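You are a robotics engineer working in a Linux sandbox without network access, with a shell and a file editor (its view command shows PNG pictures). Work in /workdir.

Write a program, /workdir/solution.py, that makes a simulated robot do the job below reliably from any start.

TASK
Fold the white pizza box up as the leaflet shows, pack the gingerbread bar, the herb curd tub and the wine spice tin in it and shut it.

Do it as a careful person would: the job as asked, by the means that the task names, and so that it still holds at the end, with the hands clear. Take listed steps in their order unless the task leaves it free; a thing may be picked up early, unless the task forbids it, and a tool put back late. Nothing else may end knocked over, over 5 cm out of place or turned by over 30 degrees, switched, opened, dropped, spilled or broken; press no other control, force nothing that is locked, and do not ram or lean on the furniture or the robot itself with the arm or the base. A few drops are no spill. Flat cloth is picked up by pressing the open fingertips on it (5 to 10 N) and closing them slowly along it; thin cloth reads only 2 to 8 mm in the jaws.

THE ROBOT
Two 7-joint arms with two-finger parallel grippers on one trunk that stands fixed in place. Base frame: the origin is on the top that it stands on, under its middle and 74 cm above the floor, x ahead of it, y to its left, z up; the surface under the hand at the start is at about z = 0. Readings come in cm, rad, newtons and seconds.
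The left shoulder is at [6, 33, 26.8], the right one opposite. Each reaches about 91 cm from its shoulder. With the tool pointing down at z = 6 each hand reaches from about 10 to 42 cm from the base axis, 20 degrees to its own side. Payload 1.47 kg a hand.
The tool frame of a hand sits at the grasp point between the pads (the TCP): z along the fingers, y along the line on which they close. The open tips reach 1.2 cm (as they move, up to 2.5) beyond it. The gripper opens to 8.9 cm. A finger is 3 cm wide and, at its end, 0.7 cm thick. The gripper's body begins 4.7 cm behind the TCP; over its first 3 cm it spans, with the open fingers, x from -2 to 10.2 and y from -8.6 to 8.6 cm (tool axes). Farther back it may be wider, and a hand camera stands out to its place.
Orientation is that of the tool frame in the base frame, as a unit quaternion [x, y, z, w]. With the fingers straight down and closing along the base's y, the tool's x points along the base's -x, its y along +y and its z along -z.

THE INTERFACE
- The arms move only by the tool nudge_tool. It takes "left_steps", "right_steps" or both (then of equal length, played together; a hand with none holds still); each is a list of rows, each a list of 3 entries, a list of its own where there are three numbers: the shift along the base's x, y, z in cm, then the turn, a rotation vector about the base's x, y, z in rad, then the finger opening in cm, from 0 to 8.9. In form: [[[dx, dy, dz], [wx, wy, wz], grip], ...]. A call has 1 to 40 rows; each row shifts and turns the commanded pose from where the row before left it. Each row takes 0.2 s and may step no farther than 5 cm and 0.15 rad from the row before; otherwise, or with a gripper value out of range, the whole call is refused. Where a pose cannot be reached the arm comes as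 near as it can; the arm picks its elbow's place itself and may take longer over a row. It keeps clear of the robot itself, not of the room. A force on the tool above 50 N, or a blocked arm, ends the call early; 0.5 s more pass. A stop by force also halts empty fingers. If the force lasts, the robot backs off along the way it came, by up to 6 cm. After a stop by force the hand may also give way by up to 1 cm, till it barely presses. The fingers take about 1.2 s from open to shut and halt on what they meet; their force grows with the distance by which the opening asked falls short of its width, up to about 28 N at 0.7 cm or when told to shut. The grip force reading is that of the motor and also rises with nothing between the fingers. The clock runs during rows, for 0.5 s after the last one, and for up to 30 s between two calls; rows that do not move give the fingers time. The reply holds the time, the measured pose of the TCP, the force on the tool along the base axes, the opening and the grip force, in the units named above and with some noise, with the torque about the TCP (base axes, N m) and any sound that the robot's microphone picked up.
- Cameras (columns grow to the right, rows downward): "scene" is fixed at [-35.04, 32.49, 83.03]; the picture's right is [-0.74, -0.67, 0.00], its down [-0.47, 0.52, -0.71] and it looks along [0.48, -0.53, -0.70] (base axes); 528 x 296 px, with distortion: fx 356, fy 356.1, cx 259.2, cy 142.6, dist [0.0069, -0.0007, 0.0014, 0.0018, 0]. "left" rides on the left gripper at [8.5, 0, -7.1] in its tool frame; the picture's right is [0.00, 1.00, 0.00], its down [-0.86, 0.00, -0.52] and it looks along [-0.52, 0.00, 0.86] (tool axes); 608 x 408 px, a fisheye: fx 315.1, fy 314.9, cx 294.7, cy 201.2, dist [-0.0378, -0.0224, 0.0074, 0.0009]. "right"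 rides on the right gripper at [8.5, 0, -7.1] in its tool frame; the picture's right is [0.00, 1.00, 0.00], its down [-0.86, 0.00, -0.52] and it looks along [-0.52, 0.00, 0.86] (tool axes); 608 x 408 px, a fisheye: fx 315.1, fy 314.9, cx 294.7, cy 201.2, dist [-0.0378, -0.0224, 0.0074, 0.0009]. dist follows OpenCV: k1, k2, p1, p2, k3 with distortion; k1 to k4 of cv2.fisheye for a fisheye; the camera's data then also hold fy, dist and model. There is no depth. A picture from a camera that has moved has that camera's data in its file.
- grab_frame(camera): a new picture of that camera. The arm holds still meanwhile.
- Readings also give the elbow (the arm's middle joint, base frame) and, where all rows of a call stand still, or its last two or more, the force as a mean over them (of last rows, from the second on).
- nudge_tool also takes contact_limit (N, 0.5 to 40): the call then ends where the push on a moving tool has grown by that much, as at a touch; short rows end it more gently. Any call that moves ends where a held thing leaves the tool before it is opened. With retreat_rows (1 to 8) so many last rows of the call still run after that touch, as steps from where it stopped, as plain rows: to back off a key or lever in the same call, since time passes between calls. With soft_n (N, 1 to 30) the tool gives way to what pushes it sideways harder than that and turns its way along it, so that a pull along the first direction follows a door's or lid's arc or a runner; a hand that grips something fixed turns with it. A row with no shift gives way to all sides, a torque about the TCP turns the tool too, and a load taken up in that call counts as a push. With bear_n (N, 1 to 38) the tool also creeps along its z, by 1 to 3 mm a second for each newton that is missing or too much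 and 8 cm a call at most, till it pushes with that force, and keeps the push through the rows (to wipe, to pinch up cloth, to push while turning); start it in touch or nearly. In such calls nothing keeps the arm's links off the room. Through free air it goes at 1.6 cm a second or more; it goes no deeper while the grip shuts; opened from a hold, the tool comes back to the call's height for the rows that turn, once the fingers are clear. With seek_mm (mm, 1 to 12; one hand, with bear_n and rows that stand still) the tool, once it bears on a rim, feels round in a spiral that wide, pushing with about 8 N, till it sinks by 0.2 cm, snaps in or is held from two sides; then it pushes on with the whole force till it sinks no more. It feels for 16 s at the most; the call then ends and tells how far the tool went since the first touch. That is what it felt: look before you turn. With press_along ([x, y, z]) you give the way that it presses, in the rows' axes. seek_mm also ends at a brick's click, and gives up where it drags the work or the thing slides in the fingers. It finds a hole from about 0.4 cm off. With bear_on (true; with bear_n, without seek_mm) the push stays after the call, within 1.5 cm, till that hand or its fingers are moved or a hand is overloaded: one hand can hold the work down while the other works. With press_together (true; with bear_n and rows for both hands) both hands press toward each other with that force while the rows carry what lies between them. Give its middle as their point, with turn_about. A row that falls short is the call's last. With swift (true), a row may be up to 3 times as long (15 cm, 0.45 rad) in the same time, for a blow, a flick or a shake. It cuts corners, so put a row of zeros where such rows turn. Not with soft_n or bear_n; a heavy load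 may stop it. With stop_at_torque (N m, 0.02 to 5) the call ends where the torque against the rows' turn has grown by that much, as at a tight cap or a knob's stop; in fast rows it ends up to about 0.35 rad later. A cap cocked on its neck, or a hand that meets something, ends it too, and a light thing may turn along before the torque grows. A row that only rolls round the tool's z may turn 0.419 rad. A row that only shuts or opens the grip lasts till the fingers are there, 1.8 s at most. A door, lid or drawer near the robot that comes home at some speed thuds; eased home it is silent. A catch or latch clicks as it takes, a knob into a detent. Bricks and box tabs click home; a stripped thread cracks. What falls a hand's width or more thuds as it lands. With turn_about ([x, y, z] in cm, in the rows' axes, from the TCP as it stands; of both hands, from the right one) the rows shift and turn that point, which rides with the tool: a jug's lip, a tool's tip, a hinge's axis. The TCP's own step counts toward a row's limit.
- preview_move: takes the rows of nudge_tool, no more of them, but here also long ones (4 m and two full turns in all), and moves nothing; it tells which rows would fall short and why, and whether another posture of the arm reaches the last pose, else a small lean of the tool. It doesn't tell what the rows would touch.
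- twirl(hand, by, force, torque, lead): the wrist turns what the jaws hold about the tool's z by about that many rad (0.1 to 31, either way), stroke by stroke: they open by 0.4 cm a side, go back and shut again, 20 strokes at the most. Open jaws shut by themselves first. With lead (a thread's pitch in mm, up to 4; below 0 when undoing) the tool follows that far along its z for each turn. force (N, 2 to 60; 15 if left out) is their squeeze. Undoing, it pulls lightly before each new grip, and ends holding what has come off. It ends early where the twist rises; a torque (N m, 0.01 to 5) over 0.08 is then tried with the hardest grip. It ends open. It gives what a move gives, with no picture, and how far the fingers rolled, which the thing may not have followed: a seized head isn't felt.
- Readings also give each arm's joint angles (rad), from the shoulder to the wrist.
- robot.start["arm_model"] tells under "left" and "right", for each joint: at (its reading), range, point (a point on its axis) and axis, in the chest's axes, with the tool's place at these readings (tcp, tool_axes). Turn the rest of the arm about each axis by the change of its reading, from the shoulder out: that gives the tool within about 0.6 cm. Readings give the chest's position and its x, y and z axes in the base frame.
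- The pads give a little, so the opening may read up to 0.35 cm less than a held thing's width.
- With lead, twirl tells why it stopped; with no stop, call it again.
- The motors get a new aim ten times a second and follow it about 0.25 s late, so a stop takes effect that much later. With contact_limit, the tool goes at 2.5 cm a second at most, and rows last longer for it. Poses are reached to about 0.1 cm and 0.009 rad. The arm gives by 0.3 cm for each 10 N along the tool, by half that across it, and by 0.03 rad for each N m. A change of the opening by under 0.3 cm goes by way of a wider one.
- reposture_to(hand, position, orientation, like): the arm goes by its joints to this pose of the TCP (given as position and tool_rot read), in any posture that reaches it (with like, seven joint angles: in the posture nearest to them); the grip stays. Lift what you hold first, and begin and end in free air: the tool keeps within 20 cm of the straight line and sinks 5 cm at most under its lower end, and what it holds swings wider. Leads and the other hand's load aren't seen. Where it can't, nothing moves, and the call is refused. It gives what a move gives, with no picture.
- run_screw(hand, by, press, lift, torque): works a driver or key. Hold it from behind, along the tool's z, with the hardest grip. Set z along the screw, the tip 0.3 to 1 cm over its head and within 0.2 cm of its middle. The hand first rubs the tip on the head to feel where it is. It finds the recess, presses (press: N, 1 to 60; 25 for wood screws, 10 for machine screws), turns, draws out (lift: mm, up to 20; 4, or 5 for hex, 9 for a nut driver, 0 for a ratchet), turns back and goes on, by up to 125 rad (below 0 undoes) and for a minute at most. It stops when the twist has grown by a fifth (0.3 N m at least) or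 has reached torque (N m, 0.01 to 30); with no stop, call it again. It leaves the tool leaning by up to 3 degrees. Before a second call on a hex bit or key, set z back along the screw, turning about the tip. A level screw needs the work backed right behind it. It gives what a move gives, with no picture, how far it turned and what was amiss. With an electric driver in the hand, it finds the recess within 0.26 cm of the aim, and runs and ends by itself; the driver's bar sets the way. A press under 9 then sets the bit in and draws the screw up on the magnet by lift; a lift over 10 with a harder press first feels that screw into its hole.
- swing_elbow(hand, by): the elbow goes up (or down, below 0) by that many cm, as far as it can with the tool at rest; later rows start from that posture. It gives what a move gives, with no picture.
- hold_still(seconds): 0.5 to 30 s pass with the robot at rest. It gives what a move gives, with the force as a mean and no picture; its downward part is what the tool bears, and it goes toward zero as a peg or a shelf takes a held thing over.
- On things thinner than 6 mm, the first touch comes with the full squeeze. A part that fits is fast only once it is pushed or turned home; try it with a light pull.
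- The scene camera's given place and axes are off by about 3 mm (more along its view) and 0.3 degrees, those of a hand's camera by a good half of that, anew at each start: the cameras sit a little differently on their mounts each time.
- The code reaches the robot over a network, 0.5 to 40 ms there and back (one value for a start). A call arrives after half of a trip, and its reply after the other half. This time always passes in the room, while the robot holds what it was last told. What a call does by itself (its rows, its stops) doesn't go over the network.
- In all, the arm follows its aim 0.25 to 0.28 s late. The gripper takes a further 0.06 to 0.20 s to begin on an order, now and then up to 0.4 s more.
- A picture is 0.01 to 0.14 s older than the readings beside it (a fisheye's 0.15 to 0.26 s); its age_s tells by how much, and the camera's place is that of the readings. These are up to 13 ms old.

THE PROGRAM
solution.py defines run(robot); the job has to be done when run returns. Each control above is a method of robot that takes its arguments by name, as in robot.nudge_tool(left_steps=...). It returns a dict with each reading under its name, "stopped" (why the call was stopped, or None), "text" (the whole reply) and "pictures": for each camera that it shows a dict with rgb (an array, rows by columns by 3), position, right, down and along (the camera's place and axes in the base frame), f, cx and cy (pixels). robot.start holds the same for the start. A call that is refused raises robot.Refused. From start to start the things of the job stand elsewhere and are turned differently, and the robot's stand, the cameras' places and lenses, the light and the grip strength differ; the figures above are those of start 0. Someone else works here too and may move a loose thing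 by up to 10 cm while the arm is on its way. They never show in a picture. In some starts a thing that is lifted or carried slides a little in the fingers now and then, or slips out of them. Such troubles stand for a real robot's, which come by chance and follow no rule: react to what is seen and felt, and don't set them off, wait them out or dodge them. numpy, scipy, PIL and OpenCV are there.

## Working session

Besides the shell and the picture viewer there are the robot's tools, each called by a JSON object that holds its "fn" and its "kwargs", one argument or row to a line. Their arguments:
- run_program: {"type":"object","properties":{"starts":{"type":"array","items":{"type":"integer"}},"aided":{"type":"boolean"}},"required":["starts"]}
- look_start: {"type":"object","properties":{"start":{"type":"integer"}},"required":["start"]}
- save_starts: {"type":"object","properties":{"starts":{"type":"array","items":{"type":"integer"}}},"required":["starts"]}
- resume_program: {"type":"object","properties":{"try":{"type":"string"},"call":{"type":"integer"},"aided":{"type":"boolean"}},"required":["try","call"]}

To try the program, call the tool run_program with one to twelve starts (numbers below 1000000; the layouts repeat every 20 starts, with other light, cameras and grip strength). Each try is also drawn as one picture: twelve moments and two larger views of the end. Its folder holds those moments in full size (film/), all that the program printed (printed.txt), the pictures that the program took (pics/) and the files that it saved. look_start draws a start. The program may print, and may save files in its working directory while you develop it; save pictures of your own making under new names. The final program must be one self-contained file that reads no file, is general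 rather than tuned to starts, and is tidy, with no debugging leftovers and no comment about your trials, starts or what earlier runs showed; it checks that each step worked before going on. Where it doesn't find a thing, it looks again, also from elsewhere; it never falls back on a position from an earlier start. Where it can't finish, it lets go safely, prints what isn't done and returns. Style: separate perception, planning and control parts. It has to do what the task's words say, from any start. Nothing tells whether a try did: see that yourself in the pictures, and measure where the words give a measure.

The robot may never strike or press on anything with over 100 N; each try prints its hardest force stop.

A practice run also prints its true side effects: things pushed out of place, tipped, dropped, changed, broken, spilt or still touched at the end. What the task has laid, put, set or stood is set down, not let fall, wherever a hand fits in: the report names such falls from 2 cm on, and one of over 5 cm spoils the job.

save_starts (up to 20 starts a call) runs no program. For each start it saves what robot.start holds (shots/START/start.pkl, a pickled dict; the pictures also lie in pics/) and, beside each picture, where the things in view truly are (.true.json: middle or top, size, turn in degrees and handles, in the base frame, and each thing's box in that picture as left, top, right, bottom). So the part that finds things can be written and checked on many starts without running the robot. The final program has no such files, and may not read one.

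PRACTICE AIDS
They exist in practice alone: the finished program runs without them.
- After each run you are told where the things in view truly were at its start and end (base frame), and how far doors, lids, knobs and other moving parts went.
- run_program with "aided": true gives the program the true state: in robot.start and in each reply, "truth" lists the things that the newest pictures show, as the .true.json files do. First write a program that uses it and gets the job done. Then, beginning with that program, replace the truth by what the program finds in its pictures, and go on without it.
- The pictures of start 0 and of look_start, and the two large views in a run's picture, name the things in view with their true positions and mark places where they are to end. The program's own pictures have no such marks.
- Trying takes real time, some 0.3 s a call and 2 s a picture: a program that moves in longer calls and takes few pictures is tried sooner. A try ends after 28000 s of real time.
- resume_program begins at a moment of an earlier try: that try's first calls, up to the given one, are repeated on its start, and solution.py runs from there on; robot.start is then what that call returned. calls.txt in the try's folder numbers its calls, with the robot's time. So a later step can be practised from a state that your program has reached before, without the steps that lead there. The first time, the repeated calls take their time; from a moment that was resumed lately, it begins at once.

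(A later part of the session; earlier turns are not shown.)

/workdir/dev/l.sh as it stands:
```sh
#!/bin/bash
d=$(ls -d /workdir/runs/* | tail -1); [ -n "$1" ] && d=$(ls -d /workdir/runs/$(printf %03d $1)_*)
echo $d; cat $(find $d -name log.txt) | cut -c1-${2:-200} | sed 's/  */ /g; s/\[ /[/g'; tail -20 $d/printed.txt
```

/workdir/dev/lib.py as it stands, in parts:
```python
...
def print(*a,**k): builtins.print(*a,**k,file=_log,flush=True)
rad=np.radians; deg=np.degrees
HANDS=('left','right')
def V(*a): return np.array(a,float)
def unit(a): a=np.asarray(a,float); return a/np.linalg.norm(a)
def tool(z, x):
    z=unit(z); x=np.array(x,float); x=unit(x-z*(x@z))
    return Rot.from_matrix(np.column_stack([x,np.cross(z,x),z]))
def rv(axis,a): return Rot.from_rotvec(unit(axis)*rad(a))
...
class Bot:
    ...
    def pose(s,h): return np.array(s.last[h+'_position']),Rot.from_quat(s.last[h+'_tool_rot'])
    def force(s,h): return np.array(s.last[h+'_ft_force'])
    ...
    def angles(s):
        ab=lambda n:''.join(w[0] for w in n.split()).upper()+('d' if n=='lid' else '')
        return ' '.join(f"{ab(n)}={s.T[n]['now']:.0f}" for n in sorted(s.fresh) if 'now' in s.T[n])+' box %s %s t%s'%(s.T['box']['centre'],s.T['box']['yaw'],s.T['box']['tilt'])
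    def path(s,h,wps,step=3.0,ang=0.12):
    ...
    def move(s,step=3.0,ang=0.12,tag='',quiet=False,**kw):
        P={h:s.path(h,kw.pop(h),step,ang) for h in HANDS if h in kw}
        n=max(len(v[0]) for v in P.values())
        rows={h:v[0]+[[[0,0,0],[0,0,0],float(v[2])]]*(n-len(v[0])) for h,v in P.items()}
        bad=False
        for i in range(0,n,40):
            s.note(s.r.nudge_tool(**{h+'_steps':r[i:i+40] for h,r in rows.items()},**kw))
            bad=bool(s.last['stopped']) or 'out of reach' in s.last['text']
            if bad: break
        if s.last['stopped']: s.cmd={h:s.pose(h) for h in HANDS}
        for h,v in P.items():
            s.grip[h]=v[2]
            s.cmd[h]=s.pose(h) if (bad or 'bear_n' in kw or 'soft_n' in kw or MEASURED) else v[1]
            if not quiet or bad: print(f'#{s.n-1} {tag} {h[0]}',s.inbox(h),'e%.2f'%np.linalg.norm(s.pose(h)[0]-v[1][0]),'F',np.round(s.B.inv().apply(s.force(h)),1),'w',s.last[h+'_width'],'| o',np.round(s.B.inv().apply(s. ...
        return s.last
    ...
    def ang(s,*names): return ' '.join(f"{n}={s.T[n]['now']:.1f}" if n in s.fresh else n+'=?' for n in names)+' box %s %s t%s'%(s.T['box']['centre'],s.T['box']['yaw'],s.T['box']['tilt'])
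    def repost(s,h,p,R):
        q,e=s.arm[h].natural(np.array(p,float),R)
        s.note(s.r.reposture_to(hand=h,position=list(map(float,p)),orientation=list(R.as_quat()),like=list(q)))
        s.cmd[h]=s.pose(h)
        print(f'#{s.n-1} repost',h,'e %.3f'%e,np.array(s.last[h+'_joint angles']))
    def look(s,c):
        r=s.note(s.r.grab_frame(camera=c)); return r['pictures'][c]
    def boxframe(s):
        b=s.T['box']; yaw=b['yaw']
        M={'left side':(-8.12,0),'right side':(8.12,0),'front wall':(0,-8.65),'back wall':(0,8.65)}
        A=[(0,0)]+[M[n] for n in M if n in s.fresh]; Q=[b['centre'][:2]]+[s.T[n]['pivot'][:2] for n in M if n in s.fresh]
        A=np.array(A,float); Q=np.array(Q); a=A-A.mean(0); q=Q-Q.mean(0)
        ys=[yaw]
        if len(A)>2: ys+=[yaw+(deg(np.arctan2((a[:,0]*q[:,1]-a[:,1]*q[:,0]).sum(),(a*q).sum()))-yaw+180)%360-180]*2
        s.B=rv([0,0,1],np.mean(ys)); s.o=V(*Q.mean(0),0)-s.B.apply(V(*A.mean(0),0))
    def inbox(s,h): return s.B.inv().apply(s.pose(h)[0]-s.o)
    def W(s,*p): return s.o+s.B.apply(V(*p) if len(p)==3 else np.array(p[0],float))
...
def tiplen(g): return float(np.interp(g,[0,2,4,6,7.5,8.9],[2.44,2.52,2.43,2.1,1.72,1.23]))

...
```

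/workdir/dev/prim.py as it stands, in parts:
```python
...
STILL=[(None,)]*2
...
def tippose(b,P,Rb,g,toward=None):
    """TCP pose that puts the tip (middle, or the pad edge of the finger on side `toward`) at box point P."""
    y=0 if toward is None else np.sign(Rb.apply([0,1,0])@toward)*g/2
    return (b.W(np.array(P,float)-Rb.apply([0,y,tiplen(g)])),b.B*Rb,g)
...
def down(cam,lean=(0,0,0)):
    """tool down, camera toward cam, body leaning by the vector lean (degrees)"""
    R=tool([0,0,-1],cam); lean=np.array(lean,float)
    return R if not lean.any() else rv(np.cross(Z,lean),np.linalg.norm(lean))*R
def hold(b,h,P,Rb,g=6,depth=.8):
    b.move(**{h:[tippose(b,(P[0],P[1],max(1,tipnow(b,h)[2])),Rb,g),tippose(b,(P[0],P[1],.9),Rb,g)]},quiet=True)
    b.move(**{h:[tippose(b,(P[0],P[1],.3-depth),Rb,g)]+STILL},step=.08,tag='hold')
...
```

View /workdir/tmp/a.png

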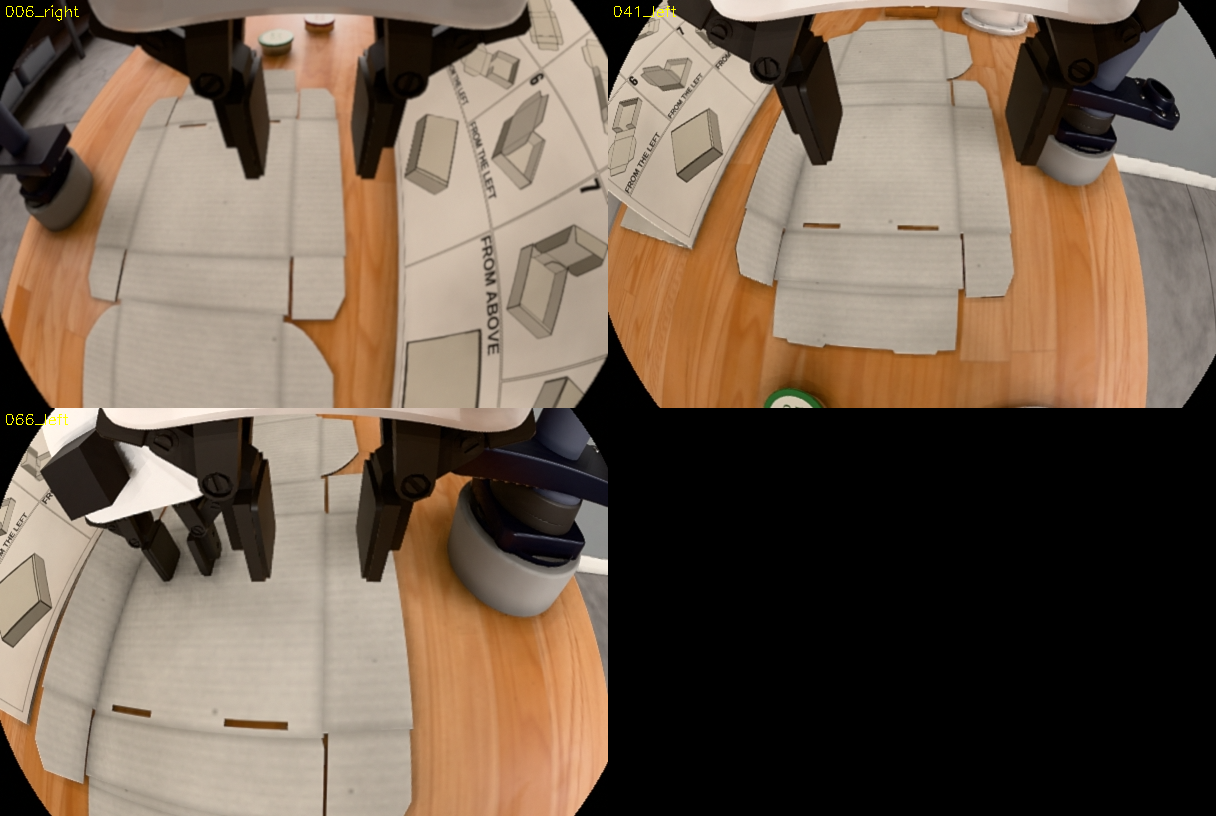

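```bash
cd /workdir
cat dev/lib.py dev/prim.py - > solution.py <<'E'
def run(robot):
    b=Bot(robot); b.grip={'left':6,'right':3.5}
    b.move(left=[(b.cmd['left'][0]+V(0,0,1.5),None,7)],quiet=True); b.look('right'); b.boxframe()
    b.move(left=[(b.W(1,-13.5,4),)],quiet=True)
    hold(b,'left',(1,-13.5),down([1,0,0]),7,.7)
    h='right'; out=V(-1,0,0); H=V(-8.1,2,.15); Rb=down([0,1,0]); g=4
    def P(a,r=3.8): return tippose(b,H+r*(np.cos(rad(a))*out+np.sin(rad(a))*Z)+.15*(np.sin(rad(a))*out-np.cos(rad(a))*Z),Rb,g,out)
    b.move(right=[tippose(b,(-13,2,7),Rb,g,out),tippose(b,(-13,2,3),Rb,g,out)],quiet=True)
    for top,wait in ((100,0),(100,40),(120,0),(135,0),(150,0),(165,0)):
        a0=int(b.T['left side']['now'])-12
        b.move(right=[P(a) for a in list(range(a0,top,10))+[top]]+STILL+[(None,)]*wait,step=.7,tag='fold')
        print(top,b.ang('left side','front wall','left front ear'),b.last['right_torque'],b.last['right_grasp_force'])
        b.move(right=[P(a) for a in range(top,45,-10)],step=1,quiet=True)
        print('  rest',b.ang('left side'))
        if top in(150,): b.look('right')
    b.move(right=[(None,)]*40,quiet=True); b.move(right=[(None,)]*40,quiet=True); print('  later',b.ang('left side'))
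    b.look('right')
E
```

```text
(no output)
```

{"fn": "resume_program", "kwargs": {
  "try": "018_start6",
  "call": 26,
  "aided": true
}}

```text
start 6: the program ran to its end; ended at 122 s after 23 calls; force stops 1, the hardest at 54 N; side effects: pbox front is still touched; pbox inner is still touched; picture: runs/019_start6/film.png
truly, at the start (base frame, cm): white pizza box middle [21.2, 4.0, 0.2], turned -175.0 degrees; gingerbread bar middle [21.7, -33.9, 1.0], turned -2.0 degrees; white pizza box inside top [21.2, 3.8, 0.3], turned -175.0 degrees; herb curd tub middle [23.3, 29.7, 1.3], turned 98.0 degrees; wine spice tin middle [29.3, 38.3, 1.1], turned -86.0 degrees; leaflet middle [49.1, -4.3, 13.3], turned -91.0 degrees; white pizza box left back ear middle [32.7, -6.0, 0.2], turned to 0.0 degrees (shut 90.0, open 0.0); white pizza box left side middle [31.7, 4.9, 0.2], turned to 0.0 degrees (shut 90.0, open 0.0); white pizza box left lid wing middle [32.7, -17.0, 0.2], turned to 0.0 degrees (shut 90.0, open 0.0); white pizza box back wall middle [22.2, -7.1, 0.2], turned to -0.0 degrees (shut 90.0, open 0.0); white pizza box left front ear middle [30.7, 16.1, 0.2], turned to -0.0 degrees (shut 90.0, open 0.0); white pizza box lid middle [23.2, -17.6, 0.2], turned to 0.0 degrees (shut 90.0, open 0.0); white pizza box front wall middle [20.2, 15.0, 0.2], turned to -0.0 degrees (shut 90.0, open 0.0); white pizza box right back ear middle [11.7, -8.0, 0.2], turned to 0.0 degrees (shut 90.0, open 0.0); white pizza box wall top middle [19.9, 17.7, 0.2], turned to -0.0 degrees (shut 90.0, open 0.0); white pizza box lid flap middle [24.1, -27.6, 0.2], turned to 0.0 degrees (shut 90.0, open 0.0)
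truly, at the end (base frame, cm): white pizza box middle [20.9, 3.8, 0.2], turned -176.0 degrees; gingerbread bar middle [21.7, -33.9, 1.0], turned -2.0 degrees; white pizza box inside top [20.9, 3.6, 0.3], turned -176.0 degrees; herb curd tub middle [23.3, 29.7, 1.3], turned 98.0 degrees; wine spice tin middle [29.3, 38.3, 1.1], turned -86.0 degrees; white pizza box wall top middle [20.0, 17.6, 0.2], turned to -0.0 degrees (shut 90.0, open 0.0); white pizza box front wall middle [20.2, 14.8, 0.2], turned to -0.0 degrees (shut 90.0, open 0.0); white pizza box left side middle [29.5, 4.3, 2.5], turned to 79.6 degrees (shut 90.0, open 0.0); white pizza box inner wall middle [19.8, 20.2, 0.2], turned to 0.0 degrees (shut 90.0, open 0.0); white pizza box left front ear middle [28.7, 15.6, 2.5], turned to -0.8 degrees (shut 90.0, open 0.0); white pizza box left back ear middle [30.2, -6.7, 2.5], turned to -0.9 degrees (shut 90.0, open 0.0); white pizza box right front ear middle [9.6, 14.3, 0.2], turned to 0.9 degrees (shut 90.0, open 0.0); white pizza box back wall middle [21.6, -7.3, 0.2], turned to 0.0 degrees (shut 90.0, open 0.0); white pizza box right side middle [10.3, 3.1, 0.2], turned to 0.0 degrees (shut 90.0, open 0.0); leaflet middle [49.1, -4.3, 13.3], turned -91.0 degrees; white pizza box left lid wing middle [31.9, -17.5, 0.2], turned to -0.0 degrees (shut 90.0, open 0.0)
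truly, parts that move: white pizza box left back ear turns from 90 (shut) to 0 (open) degrees: 0 at the start, -10.3 to 0 on the way, -0.9 at the end; white pizza box left side turns from 90 (shut) to 0 (open) degrees: 0 at the start, 0 to 142.6 on the way, 79.6 at the end; white pizza box left lid wing turns from 90 (shut) to 0 (open) degrees: 0 at the start, 0 to 0 on the way, -0 at the end; white pizza box back wall turns from 90 (shut) to 0 (open) degrees: -0 at the start, -1.4 to 0.1 on the way, 0 at the end; white pizza box left front ear turns from 90 (shut) to 0 (open) degrees: -0 at the start, -10.5 to -0 on the way, -0.8 at the end; white pizza box lid turns from 90 (shut) to 0 (open) degrees: 0 at the start, -0.1 to 0 on the way, -0.1 at the end; white pizza box front wall turns from 90 (shut) to 0 (open) degrees: -0 at the start, -0 to 1 on the way, -0 at the end; white pizza box right back ear turns from 90 (shut) to 0 (open) degrees: 0 at the start, 0 to 0 on the way, 0 at the end
```

```bash
cd /workdir; dev/l.sh "" 260
```

```text
/workdir/runs/019_start6
#5 hold l [0.89 -13.44 2.07] e0.64 F [2.8 -0.3 12.1] w 7.0 | o [0. -0. -0.] STOP ['stopped in row 19 (left hand): the force on the tool passed its limit at 54 N (the readings are from after the stop); the commande']
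#7 fold r [-5.58 1.99 6.4 ] e0.05 F [-3.3 1.2 0.2] w 4.04 | o [2. -2. 13.] 
100 left side=99.2 front wall=0.9 left front ear=-0.0 box [21.0, 3.8, 0.3] -176.0 t1 [0.0, -0.1, 0.01] 1.3
 rest left side=59.2 box [21.0, 3.8, 0.2] -176.0 t0
#10 fold r [-5.59 2.03 6.38] e0.05 F [-3.2 0.6 -0.5] w 4.05 | o [3. -1. 12.] 
100 left side=98.0 front wall=1.0 left front ear=-0.0 box [20.9, 3.8, 0.3] -176.0 t1 [0.02, -0.06, -0.01] 1.4
 rest left side=58.9 box [20.9, 3.8, 0.2] -176.0 t0
#12 fold r [-4.44 1.98 6. ] e0.13 F [-3.9 0.8 2.2] w 4.04 | o [4. -1. 12.] 
120 left side=114.2 front wall=-0.0 left front ear=-0.0 box [20.9, 3.8, 0.2] -176.0 t0 [-0.02, -0.13, -0.01] 1.7
 rest left side=60.5 box [20.9, 3.8, 0.2] -176.0 t0
#14 fold r [-3.51 1.96 5.48] e0.12 F [-3.4 1.5 2.8] w 4.05 | o [3. -0. 12.] 
135 left side=130.1 front wall=-0.0 left front ear=-0.0 box [20.9, 3.8, 0.2] -176.0 t0 [0.02, -0.14, -0.05] 1.3
 rest left side=67.7 box [20.9, 3.8, 0.2] -176.0 t0
#16 fold r [-3.11 1.96 5.03] e0.48 F [-1.6 1.4 10.1] w 4.06 | o [2. 0. 11.] 
150 left side=138.3 front wall=-0.0 left front ear=-4.2 box [20.9, 3.8, 0.2] -176.0 t0 [-0.01, -0.25, -0.06] 2.1
 rest left side=74.4 box [20.9, 3.8, 0.2] -176.0 t0
#19 fold r [-3.05 1.88 4.68] e1.14 F [-7.5 6.7 18.9] w 4.21 | o [4. 0. 11.] 
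165 left side=142.6 front wall=-0.0 left front ear=-10.5 box [20.9, 3.8, 0.2] -176.0 t0 [-0.11, -0.51, -0.1] 5.2
 rest left side=79.6 box [20.9, 3.8, 0.2] -176.0 t0
 later left side=79.6 box [20.9, 3.8, 0.2] -176.0 t0
```

```bash
cd /workdir
grep -E "^#|left_joint|left_elbow|left_position|stopped|^time" runs/019_start6/all.txt | head -40; cat runs/019_start6/calls.txt | sed -n 25,34p | cut -c1-300
```

```text
#0
time_s: 55.7
left_position: [17.42, 5.38, 2.32]
left_joint angles: [0.972, -0.072, 0.218, 2.854, 0.038, 0.365, -1.908]
left_elbow: [6.75, 30.16, 56.27]
#1
time_s: 57.0
left_position: [17.47, 5.59, 3.05]
left_joint angles: [0.974, -0.11, 0.215, 2.859, 0.056, 0.396, -1.915]
left_elbow: [6.26, 30.88, 56.57]
#2
#3
time_s: 59.6
left_position: [18.93, 17.49, 3.17]
left_joint angles: [1.484, -0.672, -0.974, 3.121, -0.951, 0.684, -1.597]
left_elbow: [9.07, 48.87, 51.5]
#4
time_s: 60.5
left_position: [19.06, 17.46, 2.1]
left_joint angles: [1.529, -0.586, -1.04, 3.112, -1.002, 0.604, -1.576]
left_elbow: [10.1, 46.97, 52.63]
#5
time_s: 64.7
left_position: [19.15, 17.18, 2.07]
left_joint angles: [1.574, -0.555, -1.035, 3.091, -0.967, 0.607, -1.562]
left_elbow: [10.6, 46.14, 53.37]
stopped in row 19 (left hand): the force on the tool passed its limit at 54 N (the readings are from after the stop); the commanded pose is now the measured one
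#6
time_s: 66.0
left_position: [19.12, 17.16, 2.05]
left_joint angles: [1.569, -0.557, -1.037, 3.094, -0.976, 0.599, -1.567]
left_elbow: [10.66, 46.25, 53.2]
#7
time_s: 68.7
left_position: [19.12, 17.14, 2.05]
left_joint angles: [1.569, -0.557, -1.037, 3.094, -0.976, 0.599, -1.569]
left_elbow: [10.66, 46.25, 53.2]
#8
time_s: 70.4
left_position: [19.12, 17.14, 2.05]
25 53.4 s nudge_tool
26 55.7 s nudge_tool
27 57.0 s nudge_tool
28 57.0 s grab_frame
29 59.6 s nudge_tool
30 60.5 s nudge_tool
31 64.7 s nudge_tool
32 66.0 s nudge_tool
33 68.7 s nudge_tool
34 70.4 s nudge_tool
```

```bash
cd /workdir
python3 - <<'E'
s=open('/workdir/dev/lib.py').read()
s=s.replace("""        P={h:s.path(h,kw.pop(h),step,ang) for h in HANDS if h in kw}
""","""        P={h:s.path(h,kw.pop(h),step,ang) for h in HANDS if h in kw}
        free=kw.pop('free',False)
""")
s=s.replace("""        if s.last['stopped']: s.cmd={h:s.pose(h) for h in HANDS}
""","""        if s.last['stopped']: s.cmd={h:s.pose(h) for h in HANDS}
        if free and 'held thing left' in (s.last['stopped'] or ''):
            return s.move(step,ang,tag,quiet,**{h:[(v[1][0],v[1][1],v[2])] for h,v in P.items()},**kw)
""")
s=s.replace("""            if not quiet or bad:""","""            if not quiet or bad or 'heard' in s.last['text'] or 'click' in s.last['text']:""")
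open('/workdir/dev/lib.py','w').write(s)
E
cat > dev/prim.py <<'E'
Z=V(0,0,1); X=V(1,0,0); Y=V(0,1,0)
STILL=[(None,)]*2
BASE={'left':V(6,33,0),'right':V(6,-33,0)}
def other(h): return HANDS[h=='left']
def fbox(b,h): return b.B.inv().apply(b.force(h))
def tippose(b,P,Rb,g,toward=None):
    """TCP pose that puts the tip (middle, or the pad edge of the finger on side `toward`) at box point P."""
    y=0 if toward is None else np.sign(Rb.apply([0,1,0])@toward)*g/2
    return (b.W(np.array(P,float)-Rb.apply([0,y,tiplen(g)])),b.B*Rb,g)
def tipnow(b,h,toward=None):
    p,R=b.pose(h); R=b.B.inv()*R; g=b.last[h+'_width']
    y=0 if toward is None else np.sign(R.apply([0,1,0])@toward)*g/2
    return b.inbox(h)+R.apply([0,y,tiplen(g)])
def down(cam,lean=(0,0,0)):
    """tool down, camera toward cam, body leaning by the vector lean (degrees)"""
    R=tool([0,0,-1],cam); lean=np.array(lean,float)
    return R if not lean.any() else rv(np.cross(Z,lean),np.linalg.norm(lean))*R
def pressed(b,h,P,Rb,g,depth):
    p,R,g=tippose(b,(P[0],P[1],.3-depth),Rb,g)
    return (p+.3*depth*unit((BASE[h]-p)*V(1,1,0)),R,g)
def hold(b,h,P,Rb,g=6,depth=.8):
    b.move(**{h:[tippose(b,(P[0],P[1],max(1,tipnow(b,h)[2])),Rb,g),tippose(b,(P[0],P[1],.7),Rb,g)]},quiet=True)
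    b.move(**{h:[pressed(b,h,P,Rb,g,depth)]+STILL},step=.1,tag='hold')
def rise(b,h,z=8,g=None):
    p=b.cmd[h][0].copy(); p[2]=z; b.move(**{h:[(p,None,g)]},quiet=True,free=True)
def joints(b): print('   q',np.array(b.last['left_joint angles']),np.array(b.last['right_joint angles']))
def drag(b,c,yaw,PL=(0,-11),PR=(0,4),g=2):
    Rb=b.B.inv()*down(X); P={'left':PL,'right':PR}
    b.move(**{h:[tippose(b,(*P[h],max(1,tipnow(b,h)[2])),Rb,g),tippose(b,(*P[h],.7),Rb,g)] for h in HANDS},quiet=True)
    b.move(**{h:[pressed(b,h,P[h],Rb,g,.55)]+STILL for h in HANDS},step=.1,tag='dragpress')
    b.o=V(*c,0); b.B=rv(Z,yaw); Rb=b.B.inv()*down(X)
    E={h:pressed(b,h,P[h],Rb,g,.55) for h in HANDS}
    E={h:(e[0]+.6*unit(e[0]-b.cmd[h][0]),e[1],g) for h,e in E.items()}
    n=int(max(np.linalg.norm(E[h][0]-b.cmd[h][0]) for h in HANDS)/.7)+1
    b.move(**{h:[(b.cmd[h][0]+(E[h][0]-b.cmd[h][0])*k/n,) for k in range(1,n+1)] for h in HANDS},tag='drag')
    b.move(**{h:[(b.cmd[h][0]+V(0,0,12),)] for h in HANDS},quiet=True,free=True)
def peel(b,h,H,out,L,Rb,g,pre,top,name):
    """friction lift of a flat panel's edge; H hinge point (box frame, z=0)"""
    def at(r,a): return tippose(b,H+r*(np.cos(rad(a))*out+np.sin(rad(a))*Z)-.05*Z,Rb,g,out)
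    b.move(**{h:[tippose(b,H+(L+.7)*out+Z*max(1,tipnow(b,h)[2]),Rb,g,out),tippose(b,H+(L+.7)*out+Z*.5,Rb,g,out)]},quiet=True)
    b.move(**{h:[at(L+.7,0)]},step=.15,quiet=True)
    b.move(**{h:[at(L-pre,0)]+[at(L-pre-.15*k/5,top*k/5) for k in range(1,6)]},step=.6,tag='peel')
    print('  ',b.ang(name))
    b.move(**{h:[at(L+.3,top),tippose(b,H+(L+.8)*out+Z*L*np.sin(rad(top)),Rb,g,out)]},step=.6,quiet=True)
    print('  ',b.ang(name))
def side(b,sg,yp,yf,hp,hf):
    h='left'; name='left side' if sg<0 else 'right side'
    out=V(sg,0,0); g=2.5; Rb=down(Y,out*6); H=V(sg*8.1,yp,0)
    hold(b,'right',hp,down(-out),5)
    peel(b,h,H,out,4.85,Rb,g,1.1,36,name); joints(b)
    if hf!=hp: rise(b,'right',3.5); hold(b,'right',hf,down(-out),5,.6)
    H=V(sg*8.1,yf,0); Rb=down(Y,out*10)
    def P(x,z): return tippose(b,H+x*out+z*Z,Rb,g,out)
    def A(a,r=3.8): return P(r*np.cos(rad(a))+.15*np.sin(rad(a)),.15+r*np.sin(rad(a))-.15*np.cos(rad(a)))
    b.move(**{h:[P(5.7,2),P(5.6,.25)]},step=1.5,quiet=True)
    b.move(**{h:[P(4.6,.25),P(4.0,1.2),P(3.3,2.2),P(2.2,3.0)]+[A(a) for a in (75,90,105,120,130,139)]+STILL},step=.6,tag='fold')
    print('  ',b.ang(name)); joints(b)
    b.move(**{h:[A(a) for a in (125,110,95,80,65)]+[P(2.2,7)]},step=1,quiet=True)
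    print('  ',b.ang(name))
def ear(b,h,sx,sy,cam,top=112):
    name=('left' if sx<0 else 'right')+(' front ear' if sy<0 else ' back ear')
    H=V(sx*9.2,sy*8.35,0); Rb=down(cam)
    def A(a,z=2.8,r=4.0):
        d=np.cos(rad(a))*sy*Y-np.sin(rad(a))*sx*X; n=np.sin(rad(a))*sy*Y+np.cos(rad(a))*sx*X
        ext=abs(n@Rb.apply(X))*1.5+abs(n@Rb.apply(Y))*.7+.15
        return tippose(b,H+r*d+ext*n+z*Z,Rb,0)
    b.move(**{h:[A(-25,7.5),A(-25)]},quiet=True)
    b.move(**{h:[A(a) for a in np.linspace(-10,top,9)]},step=1,tag='ear')
    print('  ',b.ang(name,name.split()[0]+' side')); joints(b)
    b.move(**{h:[A(a) for a in np.linspace(top-15,45,4)]+[A(45,8)]},step=1.5,quiet=True)
    print('  ',b.ang(name,name.split()[0]+' side'))
E
cat dev/lib.py dev/prim.py - > solution.py <<'E'
def run(robot):
    b=Bot(robot)
    b.move(right=[(b.cmd['right'][0]*V(1,1,0)+V(0,0,34),)],left=[(b.cmd['left'][0]*V(1,1,0)+V(0,0,34),)],quiet=True)
    b.move(right=[(V(30,-18,34),)],left=[(V(30,18,34),)],quiet=True)
    b.repost('right',V(22,-14,22),down(X)); b.repost('left',V(22,8,22),down(X))
    b.look('right'); b.boxframe(); print(b.angles())
    drag(b,(20,-7),180,(-3,-11),(-3,4))
    b.look('right'); b.boxframe(); print(b.angles())
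    b.move(right=[(b.W(0,8,14),)],left=[(b.W(-3,-12,14),)],quiet=True)
    b.move(right=[(b.W(2,4,14),b.B*down(-Y))],left=[(b.W(-8,-12,14),b.B*down(Y))],quiet=True)
    b.move(right=[(b.W(2,4,14),b.B*down(X))],quiet=True)
    b.move(left=[(b.W(-11,-3,12),)],quiet=True); joints(b)
    side(b,-1,1,-4,(2,3),(4.5,4))
    rise(b,'right',14); b.move(left=[(b.W(0,-20,16),)],quiet=True)
    b.move(right=[(b.W(-2,4,14),b.B*down(-Y)),(None,b.B*down(-X))],quiet=True)
    b.look('right'); b.boxframe(); print(b.angles())
    b.move(left=[(b.W(4,-14,18),),(b.W(9,2,18),)],quiet=True); joints(b)
    side(b,1,2.5,2.5,(-2,2.5),(-5,2.5))
    rise(b,'left',16); rise(b,'right',14)
    b.move(left=[(b.W(4,-16,18),)],quiet=True)
    b.look('right'); b.boxframe(); print(b.angles())
E
```

```text
(no output)
```

{"fn": "run_program", "kwargs": {
  "starts": [1],
  "aided": true
}}

```text
start 1: the program ran to its end; ended at 125 s after 53 calls; force stops 1, the hardest at 50 N; side effects: none; picture: runs/020_start1/film.png
truly, at the start (base frame, cm): white pizza box middle [16.6, -8.4, 0.2], turned -174.0 degrees; gingerbread bar middle [33.4, -47.8, 1.0], turned 51.0 degrees; white pizza box inside top [16.7, -8.6, 0.3], turned -174.0 degrees; herb curd tub middle [19.0, 18.1, 1.3], turned 158.0 degrees; wine spice tin middle [33.4, 19.9, 1.1], turned -19.0 degrees; leaflet middle [49.8, -11.4, 13.3], turned -93.0 degrees; white pizza box left front ear middle [26.0, 3.9, 0.2], turned to -0.0 degrees (shut 90.0, open 0.0); white pizza box left lid wing middle [28.4, -29.2, 0.2], turned to 0.0 degrees (shut 90.0, open 0.0); white pizza box left back ear middle [28.3, -18.2, 0.2], turned to 0.0 degrees (shut 90.0, open 0.0); white pizza box left side middle [27.1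, -7.3, 0.2], turned to 0.0 degrees (shut 90.0, open 0.0); white pizza box lid middle [18.9, -29.9, 0.2], turned to 0.0 degrees (shut 90.0, open 0.0); white pizza box back wall middle [17.8, -19.4, 0.2], turned to -0.0 degrees (shut 90.0, open 0.0); white pizza box lid flap middle [19.9, -39.9, 0.2], turned to 0.0 degrees (shut 90.0, open 0.0); white pizza box front wall middle [15.5, 2.6, 0.2], turned to -0.0 degrees (shut 90.0, open 0.0); white pizza box wall top middle [15.2, 5.4, 0.2], turned to -0.0 degrees (shut 90.0, open 0.0); white pizza box inner wall middle [14.9, 8.0, 0.2], turned to 0.0 degrees (shut 90.0, open 0.0)
truly, at the end (base frame, cm): white pizza box middle [20.8, -7.0, 0.2], turned -177.0 degrees; gingerbread bar middle [33.4, -47.8, 1.0], turned 51.0 degrees; white pizza box inside top [20.8, -7.2, 0.3], turned -177.0 degrees; herb curd tub middle [19.0, 18.1, 1.3], turned 158.0 degrees; wine spice tin middle [33.4, 19.9, 1.1], turned -19.0 degrees; white pizza box left side middle [29.9, -6.6, 2.4], turned to 66.1 degrees (shut 90.0, open 0.0); white pizza box left back ear middle [30.4, -17.6, 2.3], turned to 0.2 degrees (shut 90.0, open 0.0); white pizza box back wall middle [21.3, -18.1, 0.2], turned to 0.2 degrees (shut 90.0, open 0.0); white pizza box inner wall middle [20.0, 9.5, 0.2], turned to -0.0 degrees (shut 90.0, open 0.0); white pizza box wall top middle [20.1, 6.8, 0.2], turned to 0.7 degrees (shut 90.0, open 0.0); white pizza box front wall middle [20.3, 4.0, 0.2], turned to 0.4 degrees (shut 90.0, open 0.0); white pizza box left front ear middle [29.4, 4.6, 2.4], turned to 0.0 degrees (shut 90.0, open 0.0); white pizza box right front ear middle [9.7, 3.7, 0.2], turned to -0.0 degrees (shut 90.0, open 0.0); white pizza box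 right side middle [10.2, -7.5, 0.2], turned to 0.5 degrees (shut 90.0, open 0.0); white pizza box right back ear middle [10.7, -18.5, 0.2], turned to 0.2 degrees (shut 90.0, open 0.0); white pizza box lid middle [21.8, -28.6, 0.2], turned to -0.2 degrees (shut 90.0, open 0.0)
truly, parts that move: white pizza box left front ear turns from 90 (shut) to 0 (open) degrees: -0 at the start, -0 to -0 on the way, 0 at the end; white pizza box left lid wing turns from 90 (shut) to 0 (open) degrees: 0 at the start, 0 to 0 on the way, 0 at the end; white pizza box left back ear turns from 90 (shut) to 0 (open) degrees: 0 at the start, 0 to 0.2 on the way, 0.2 at the end; white pizza box left side turns from 90 (shut) to 0 (open) degrees: 0 at the start, 0 to 130.6 on the way, 66.1 at the end; white pizza box lid turns from 90 (shut) to 0 (open) degrees: 0 at the start, -0.2 to 0 on the way, -0.2 at the end; white pizza box back wall turns from 90 (shut) to 0 (open) degrees: -0 at the start, -0 to 0.3 on the way, 0.2 at the end; white pizza box lid flap turns from 90 (shut) to 0 (open) degrees: 0 at the start, 0 to 0 on the way, 0 at the end; white pizza box front wall turns from 90 (shut) to 0 (open) degrees: -0 at the start, -0.1 to 0.4 on the way, 0.4 at the end
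```

```bash
cd /workdir; dev/l.sh "" 260
```

```text
/workdir/runs/020_start1
#3 repost right e 0.000 [0.83 -0.81 0.03 2.72 0.02 1.23 0.85]
#4 repost left e 0.000 [0.96 -0.6 0.04 2.6 0.02 1.14 0.98]
BW=-0 FW=-0 IW=0 LBE=0 LFE=-0 LLW=0 LS=0 Ld=0 RBE=0 RS=0 WT=-0 box [16.6, -8.4, 0.2] -174.0 t0
#7 dragpress l [-3.06 -11.01 2.78] e0.54 F [2.2 -3.1 14.4] w 2.03 | o [1. 1. 15.] 
#7 dragpress r [-2.99 3.95 2.79] e0.56 F [0.8 1.3 14.6] w 2.06 | o [2. -3. 14.] 
#8 drag l [-3.36 -11.19 2.79] e0.55 F [6.4 -0.7 13.7] w 2.03 | o [3. 2. 13.] 
#8 drag r [-3.38 3.72 2.72] e0.50 F [2.9 1.7 13.1] w 2.06 | o [6. -1. 14.] 
BW=0 FW=-0 IW=-0 LBE=0 LFE=0 LS=0 Ld=-0 RBE=0 RFE=0 RS=0 WT=1 box [20.1, -7.4, 0.2] -178.0 t0
 q [1.09 0.08 -0.12 2.29 0.02 0.78 -0.58] [1.56 -0.79 -0.53 2.88 -0.43 1.02 -1.77]
#16 hold r [2.08 2.94 2.49] e0.77 F [4.6 3. 22.2] w 5.19 | o [0. -0. -0.] 
#19 peel l [-11. 0.8 4.91] e1.02 F [-14.9 -2. 2.4] w 2.74 | o [7. 3. 21.] 
 left side=28.5 box [20.0, -7.3, 0.1] -178.0 t0
 left side=8.7 box [20.0, -7.3, 0.2] -178.0 t0
 q [1.07 0.36 -0.12 2.1 0.2 0.74 -0.73] [1.68 -0.26 -0.74 2.98 -0.47 0.4 -1.79]
#24 hold r [4.57 3.94 2.52] e0.60 F [2.7 2.5 15.6] w 5.12 | o [-1. 1. 0.] 
#26 fold l [-4.72 -3.87 5.67] e0.33 F [-1.8 -0. 4. ] w 2.51 | o [3. 2. 15.] 
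 left side=130.6 box [19.9, -7.2, 0.2] -177.0 t0
 q [1.07 0.16 -0.03 2.4 0.25 0.68 -0.69] [1.63 -0.34 -0.65 3.05 -0.52 0.42 -1.7 ]
 left side=66.3 box [19.9, -7.2, 0.2] -177.0 t0
BW=0 FW=0 IW=-0 LBE=0 LFE=0 LS=66 Ld=-0 RBE=0 RFE=0 RS=0 WT=1 box [19.9, -7.2, 0.2] -177.0 t0
#33 l [8.26 -0.66 17.99] e2.76 F [1. -0.7 0.6] w 2.51 | o [-0. -0. 0.] ['left hand out of reach, approached as far as the arm can: row 9 (row 9: the arm would meet the other arm; short by 2.7 cm and 0.0 ']
 q [1.1 -0.14 0.25 2.33 0.24 1. -0.34] [0.88 -0.61 0.05 2.85 0.04 0.9 0.86]
#34 r [-1.99 4.28 13.98] e11.16 F [-0. -0.7 0.9] w 4.98 | o [1. -0. -1.] ['right hand out of reach, approached as far as the arm can: row 1 (row 1: the arm would meet the other arm; short by 1.7 cm and 0.0']
#38 hold r [-2.08 2.82 2.42] e0.71 F [8.8 8. 37.2] w 5.36 | o [1. 0. -0.] 
#41 peel l [11.36 2.4 2.76] e2.34 F [-0.1 -0.5 -0.2] w 2.51 | o [-1. 0. 3.] STOP ['stopped in row 5 (right hand): the force on the tool passed its limit at 50 N (the readings are from after the stop); the commande']
 right side=0.5 box [20.5, -7.0, 0.2] -177.0 t0
 right side=0.5 box [20.5, -7.1, 0.2] -177.0 t0
 q [1.21 0.21 0.36 2.36 -0.31 0.61 0.3 ] [2.05 -0.29 -1.26 2.87 -0.68 0.46 1.38]
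#45 hold r [-4.91 2.41 2.45] e0.53 F [7.4 4. 27.7] w 5.3 | o [0. -1. 0.] 
#47 fold l [5.23 2.74 5.84] e0.84 F [13.7 -1.7 8.2] w 2.47 | o [-2. 3. 21.] 
 right side=0.5 box [20.8, -7.0, 0.2] -177.0 t0
 q [1.15 0.2 0.28 2.36 -0.47 0.6 0.28] [2.19 -0.26 -1.45 2.8 -0.58 0.46 1.24]
 right side=0.5 box [20.8, -7.0, 0.1] -177.0 t0
BW=0 FW=0 IW=-0 LBE=0 LFE=0 LS=66 Ld=-0 RBE=0 RFE=-0 RS=0 WT=1 box [20.8, -7.0, 0.2] -177.0 t0
```

```bash
cd /workdir
python3 - <<'E'
s=open('/workdir/dev/prim.py').read()
a=s.index('def pressed'); e=s.index('def rise')
s=s[:a]+'''def pressed(b,h,P,Rb,g,depth):
    low=1.5*abs(Rb.apply(X)[2])+(g/2+.7)*abs(Rb.apply(Y)[2])
    p,R,g=tippose(b,(P[0],P[1],.3+low-depth),Rb,g)
    return (p+.3*max(depth,0)*unit((BASE[h]-p)*V(1,1,0)),R,g)
def hold(b,h,P,Rb,g=0,N=22):
    b.move(**{h:[pressed(b,h,P,Rb,g,-max(1,tipnow(b,h)[2]-.5)),pressed(b,h,P,Rb,g,-.5)]},quiet=True)
    d=N/55
    for k in range(4):
        b.move(**{h:[pressed(b,h,P,Rb,g,d)]+STILL},step=.12,quiet=True)
        f=b.force(h)[2]
        if f>N*.87: break
        d+=(N-f)/35
    print('hold',h,P,'d %.2f'%d,fbox(b,h),np.array(b.last[h+'_joint angles']))
'''+s[e:]
a=s.index('def side'); e=s.index('    def P(x,z)')
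s=s[:a]+'''def side(b,sg,yp,yf,hp,hf,lean):
    h='left' if sg>0 else 'right'; o=other(h); name='left side' if sg<0 else 'right side'
    out=V(sg,0,0); g=2.5; Rb=down(Y*sg,out*6); H=V(sg*8.1,yp,0); Rh=down(-Y*sg,-out*lean)
    hold(b,o,hp,Rh,0,26)
    peel(b,h,H,out,4.85,Rb,g,.9,36,name); joints(b)
    if hf!=hp: rise(b,o,3.7); hold(b,o,hf,Rh,0,16)
    H=V(sg*8.1,yf,0); Rb=down(Y*sg,out*10)
'''+s[e:]
open('/workdir/dev/prim.py','w').write(s)
E
cat dev/lib.py dev/prim.py - > solution.py <<'E'
def run(robot):
    b=Bot(robot)
    b.move(right=[(b.cmd['right'][0]*V(1,1,0)+V(0,0,34),)],left=[(b.cmd['left'][0]*V(1,1,0)+V(0,0,34),)],quiet=True)
    b.move(right=[(V(30,-18,34),)],left=[(V(30,18,34),)],quiet=True)
    b.repost('right',V(22,-14,22),down(X)); b.repost('left',V(22,8,22),down(X))
    b.look('right'); b.boxframe(); print(b.angles())
    drag(b,(20,-4),180,(-3,-11),(-3,4))
    b.move(right=[(V(28,-16,18),)],left=[(V(20,12,18),)],quiet=True)
    b.repost('right',V(30,-14,18),down(Y)); b.repost('left',V(18,8,18),down(-Y))
    b.look('right'); b.boxframe(); print(b.angles())
    b.move(right=[(b.W(-11.5,1,10),)],left=[(b.W(3,-1,10),)],quiet=True)
    side(b,-1,0,3,(2.5,0),(5,-3),8)
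    b.move(left=[(b.cmd['left'][0]+V(0,0,10),)],quiet=True,free=True)
    b.move(left=[(b.W(11,4.5,12),b.B*down(Y,X*6))],right=[(b.W(-4,2,12),b.B*down(-Y,-X*20))],quiet=True)
    b.look('right'); b.boxframe(); print(b.angles())
    side(b,1,4.5,4.5,(-1,3),(-3,0),20)
    rise(b,'left',16); rise(b,'right',14)
    b.look('right'); b.boxframe(); print(b.angles())
E
```

```text
(no output)
```

{"fn": "run_program", "kwargs": {
  "starts": [1],
  "aided": true
}}

```text
start 1: the program ran to its end; ended at 93 s after 51 calls; force stops 1, the hardest at 50 N; side effects: none; picture: runs/021_start1/film.png
truly, at the start (base frame, cm): white pizza box middle [16.6, -8.4, 0.2], turned -174.0 degrees; gingerbread bar middle [33.4, -47.8, 1.0], turned 51.0 degrees; white pizza box inside top [16.7, -8.6, 0.3], turned -174.0 degrees; herb curd tub middle [19.0, 18.1, 1.3], turned 158.0 degrees; wine spice tin middle [33.4, 19.9, 1.1], turned -19.0 degrees; leaflet middle [49.8, -11.4, 13.3], turned -93.0 degrees; white pizza box left front ear middle [26.0, 3.9, 0.2], turned to -0.0 degrees (shut 90.0, open 0.0); white pizza box left lid wing middle [28.4, -29.2, 0.2], turned to 0.0 degrees (shut 90.0, open 0.0); white pizza box left back ear middle [28.3, -18.2, 0.2], turned to 0.0 degrees (shut 90.0, open 0.0); white pizza box left side middle [27.1, -7.3, 0.2], turned to 0.0 degrees (shut 90.0, open 0.0); white pizza box lid middle [18.9, -29.9, 0.2], turned to 0.0 degrees (shut 90.0, open 0.0); white pizza box back wall middle [17.8, -19.4, 0.2], turned to -0.0 degrees (shut 90.0, open 0.0); white pizza box lid flap middle [19.9, -39.9, 0.2], turned to 0.0 degrees (shut 90.0, open 0.0); white pizza box front wall middle [15.5, 2.6, 0.2], turned to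 -0.0 degrees (shut 90.0, open 0.0); white pizza box wall top middle [15.2, 5.4, 0.2], turned to -0.0 degrees (shut 90.0, open 0.0); white pizza box inner wall middle [14.9, 8.0, 0.2], turned to 0.0 degrees (shut 90.0, open 0.0)
truly, at the end (base frame, cm): white pizza box middle [17.6, -7.8, 0.2], turned -175.0 degrees; gingerbread bar middle [33.4, -47.8, 1.0], turned 51.0 degrees; white pizza box inside top [17.6, -8.0, 0.3], turned -175.0 degrees; herb curd tub middle [19.0, 18.1, 1.3], turned 158.0 degrees; wine spice tin middle [33.4, 19.9, 1.1], turned -19.0 degrees; white pizza box left side middle [26.8, -7.0, 2.3], turned to 64.7 degrees (shut 90.0, open 0.0); white pizza box right side middle [8.4, -8.6, 2.3], turned to 63.7 degrees (shut 90.0, open 0.0); white pizza box right back ear middle [9.4, -19.6, 2.3], turned to 0.3 degrees (shut 90.0, open 0.0); white pizza box left back ear middle [27.7, -18.0, 2.3], turned to 0.3 degrees (shut 90.0, open 0.0); white pizza box left front ear middle [25.8, 4.2, 2.3], turned to 0.0 degrees (shut 90.0, open 0.0); white pizza box back wall middle [18.6, -18.8, 0.2], turned to 0.0 degrees (shut 90.0, open 0.0); white pizza box front wall middle [16.6, 3.2, 0.2], turned to 0.1 degrees (shut 90.0, open 0.0); white pizza box wall top middle [16.4, 6.0, 0.2], turned to 0.6 degrees (shut 90.0, open 0.0); white pizza box right front ear middle [7.5, 2.6, 2.3], turned to 0.1 degrees (shut 90.0, open 0.0); white pizza box inner wall middle [16.2, 8.7, 0.2], turned to -0.0 degrees (shut 90.0, open 0.0); white pizza box right lid wing middle [10.0, -30.5, 0.2], turned to 0.0 degrees (shut 90.0, open 0.0)
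truly, parts that move: white pizza box left front ear turns from 90 (shut) to 0 (open) degrees: -0 at the start, -0 to 0.1 on the way, 0 at the end; white pizza box left lid wing turns from 90 (shut) to 0 (open) degrees: 0 at the start, 0 to 0 on the way, 0 at the end; white pizza box left back ear turns from 90 (shut) to 0 (open) degrees: 0 at the start, 0 to 0.3 on the way, 0.3 at the end; white pizza box left side turns from 90 (shut) to 0 (open) degrees: 0 at the start, 0 to 127.8 on the way, 64.7 at the end; white pizza box lid turns from 90 (shut) to 0 (open) degrees: 0 at the start, -0.2 to 0 on the way, -0.1 at the end; white pizza box back wall turns from 90 (shut) to 0 (open) degrees: -0 at the start, -0 to 0.2 on the way, 0 at the end; white pizza box lid flap turns from 90 (shut) to 0 (open) degrees: 0 at the start, 0 to 0 on the way, 0 at the end; white pizza box front wall turns from 90 (shut) to 0 (open) degrees: -0 at the start, -0 to 0.1 on the way, 0.1 at the end
```

```bash
cd /workdir; dev/l.sh "" 260
```

```text
/workdir/runs/021_start1
#3 repost right e 0.000 [0.83 -0.81 0.03 2.72 0.02 1.23 0.85]
#4 repost left e 0.000 [0.95 -0.6 0.04 2.6 0.03 1.15 0.98]
BW=-0 FW=-0 IW=0 LBE=0 LFE=-0 LLW=0 LS=0 Ld=0 RBE=0 RS=0 WT=-0 box [16.6, -8.4, 0.2] -174.0 t0
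#7 dragpress l [-2.99 -10.94 2.79] e0.57 F [1.2 -4.2 15. ] w 2.07 | o [1. 3. 16.] 
#7 dragpress r [-3.03 4.03 2.79] e0.55 F [0.9 3.4 15.7] w 1.96 | o [1. -4. 15.] 
#8 drag l [0.75 -7.51 2.82] e5.78 F [-0.8 1.2 -0.3] w 2.01 | o [0. 0. 2.] STOP ['stopped in row 4 (right hand): the force on the tool passed its limit at 50 N (the readings are from after the stop); the commande']
#8 drag r [-0.64 7.29 2.84] e4.52 F [0.3 0.2 2.1] w 1.92 | o [-1. 1. -0.] STOP ['stopped in row 4 (right hand): the force on the tool passed its limit at 50 N (the readings are from after the stop); the commande']
#11 repost right e 0.000 [0.67 -0.52 0.01 2.67 0. 0.99 -0.9 ]
#12 repost left e 0.000 [1.13 -0.64 -0.01 2.74 -0.01 1.04 -0.44]
BW=0 FW=-0 IW=0 LBE=0 LFE=0 LLW=0 LS=0 Ld=-0 RFE=0 WT=1 box [17.5, -7.7, 0.2] -175.0 t0
hold left (2.5, 0) d 1.12 [2.31 -5.92 24.6 ] [1.23 0.23 0.16 2.44 -0.38 0.49 0.24]
#21 peel r [-10.76 0.05 5.1 ] e0.65 F [-11.5 3.9 1.6] w 2.72 | o [3. -4. 22.] 
 left side=30.9 box [17.2, -7.9, 0.2] -175.0 t0
 left side=9.5 box [17.2, -7.9, 0.2] -175.0 t0
 q [1.23 0.23 0.16 2.44 -0.38 0.49 0.25] [0.72 0.02 0.08 2.58 0.12 0.63 -0.96]
hold left (5, -3) d 0.69 [-1.03 -5.03 16.6 ] [1.25 0.15 0.2 2.55 -0.39 0.47 0.31]
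#29 fold r [-4.71 2.93 5.68] e0.31 F [-2.5 -2. 4.8] w 2.54 | o [1. -3. 16.] 
 left side=127.8 box [17.1, -7.8, 0.2] -175.0 t0
 q [1.25 0.15 0.2 2.55 -0.38 0.47 0.3 ] [0.75 -0.2 0.14 2.81 0.25 0.66 -0.97]
 left side=64.9 box [17.1, -7.8, 0.2] -175.0 t0
BW=0 FW=0 IW=-0 LBE=0 LFE=0 LS=65 RBE=0 RFE=0 RLW=0 RS=0 WT=1 box [17.1, -7.8, 0.2] -175.0 t0
hold right (-1, 3) d 0.97 [6.38 -1.73 24.1 ] [0.77 -0.05 0.12 2.78 0.41 0.7 -1.12]
#39 peel l [10.83 4.37 4.6 ] e0.68 F [10.4 -0.6 -0.8] w 2.69 | o [-3. 0. 19.] 
 right side=23.1 box [17.6, -7.6, 0.2] -176.0 t0
 right side=4.9 box [17.6, -7.6, 0.1] -176.0 t0
 q [1.37 0.28 0.26 2.25 -0.29 0.65 0.37] [0.76 -0.05 0.12 2.78 0.41 0.69 -1.12]
hold right (-3, 0) d 0.78 [1.64 1.67 16.2 ] [0.76 0.04 0.14 2.67 0.39 0.71 -1.08]
#47 fold l [4.68 4.6 5.64] e0.27 F [2.7 0.7 3.7] w 2.54 | o [-4. 2. 13.] 
 right side=126.1 box [17.7, -7.8, 0.2] -175.0 t0
 q [1.54 0.26 -0.07 2.27 -0.26 0.62 0.2 ] [0.76 0.04 0.14 2.66 0.39 0.71 -1.08]
 right side=63.7 box [17.7, -7.7, 0.2] -175.0 t0
BW=0 FW=0 IW=-0 LBE=0 LFE=0 LS=65 RBE=0 RFE=0 RLW=0 RS=64 WT=1 box [17.6, -7.8, 0.2] -175.0 t0
```

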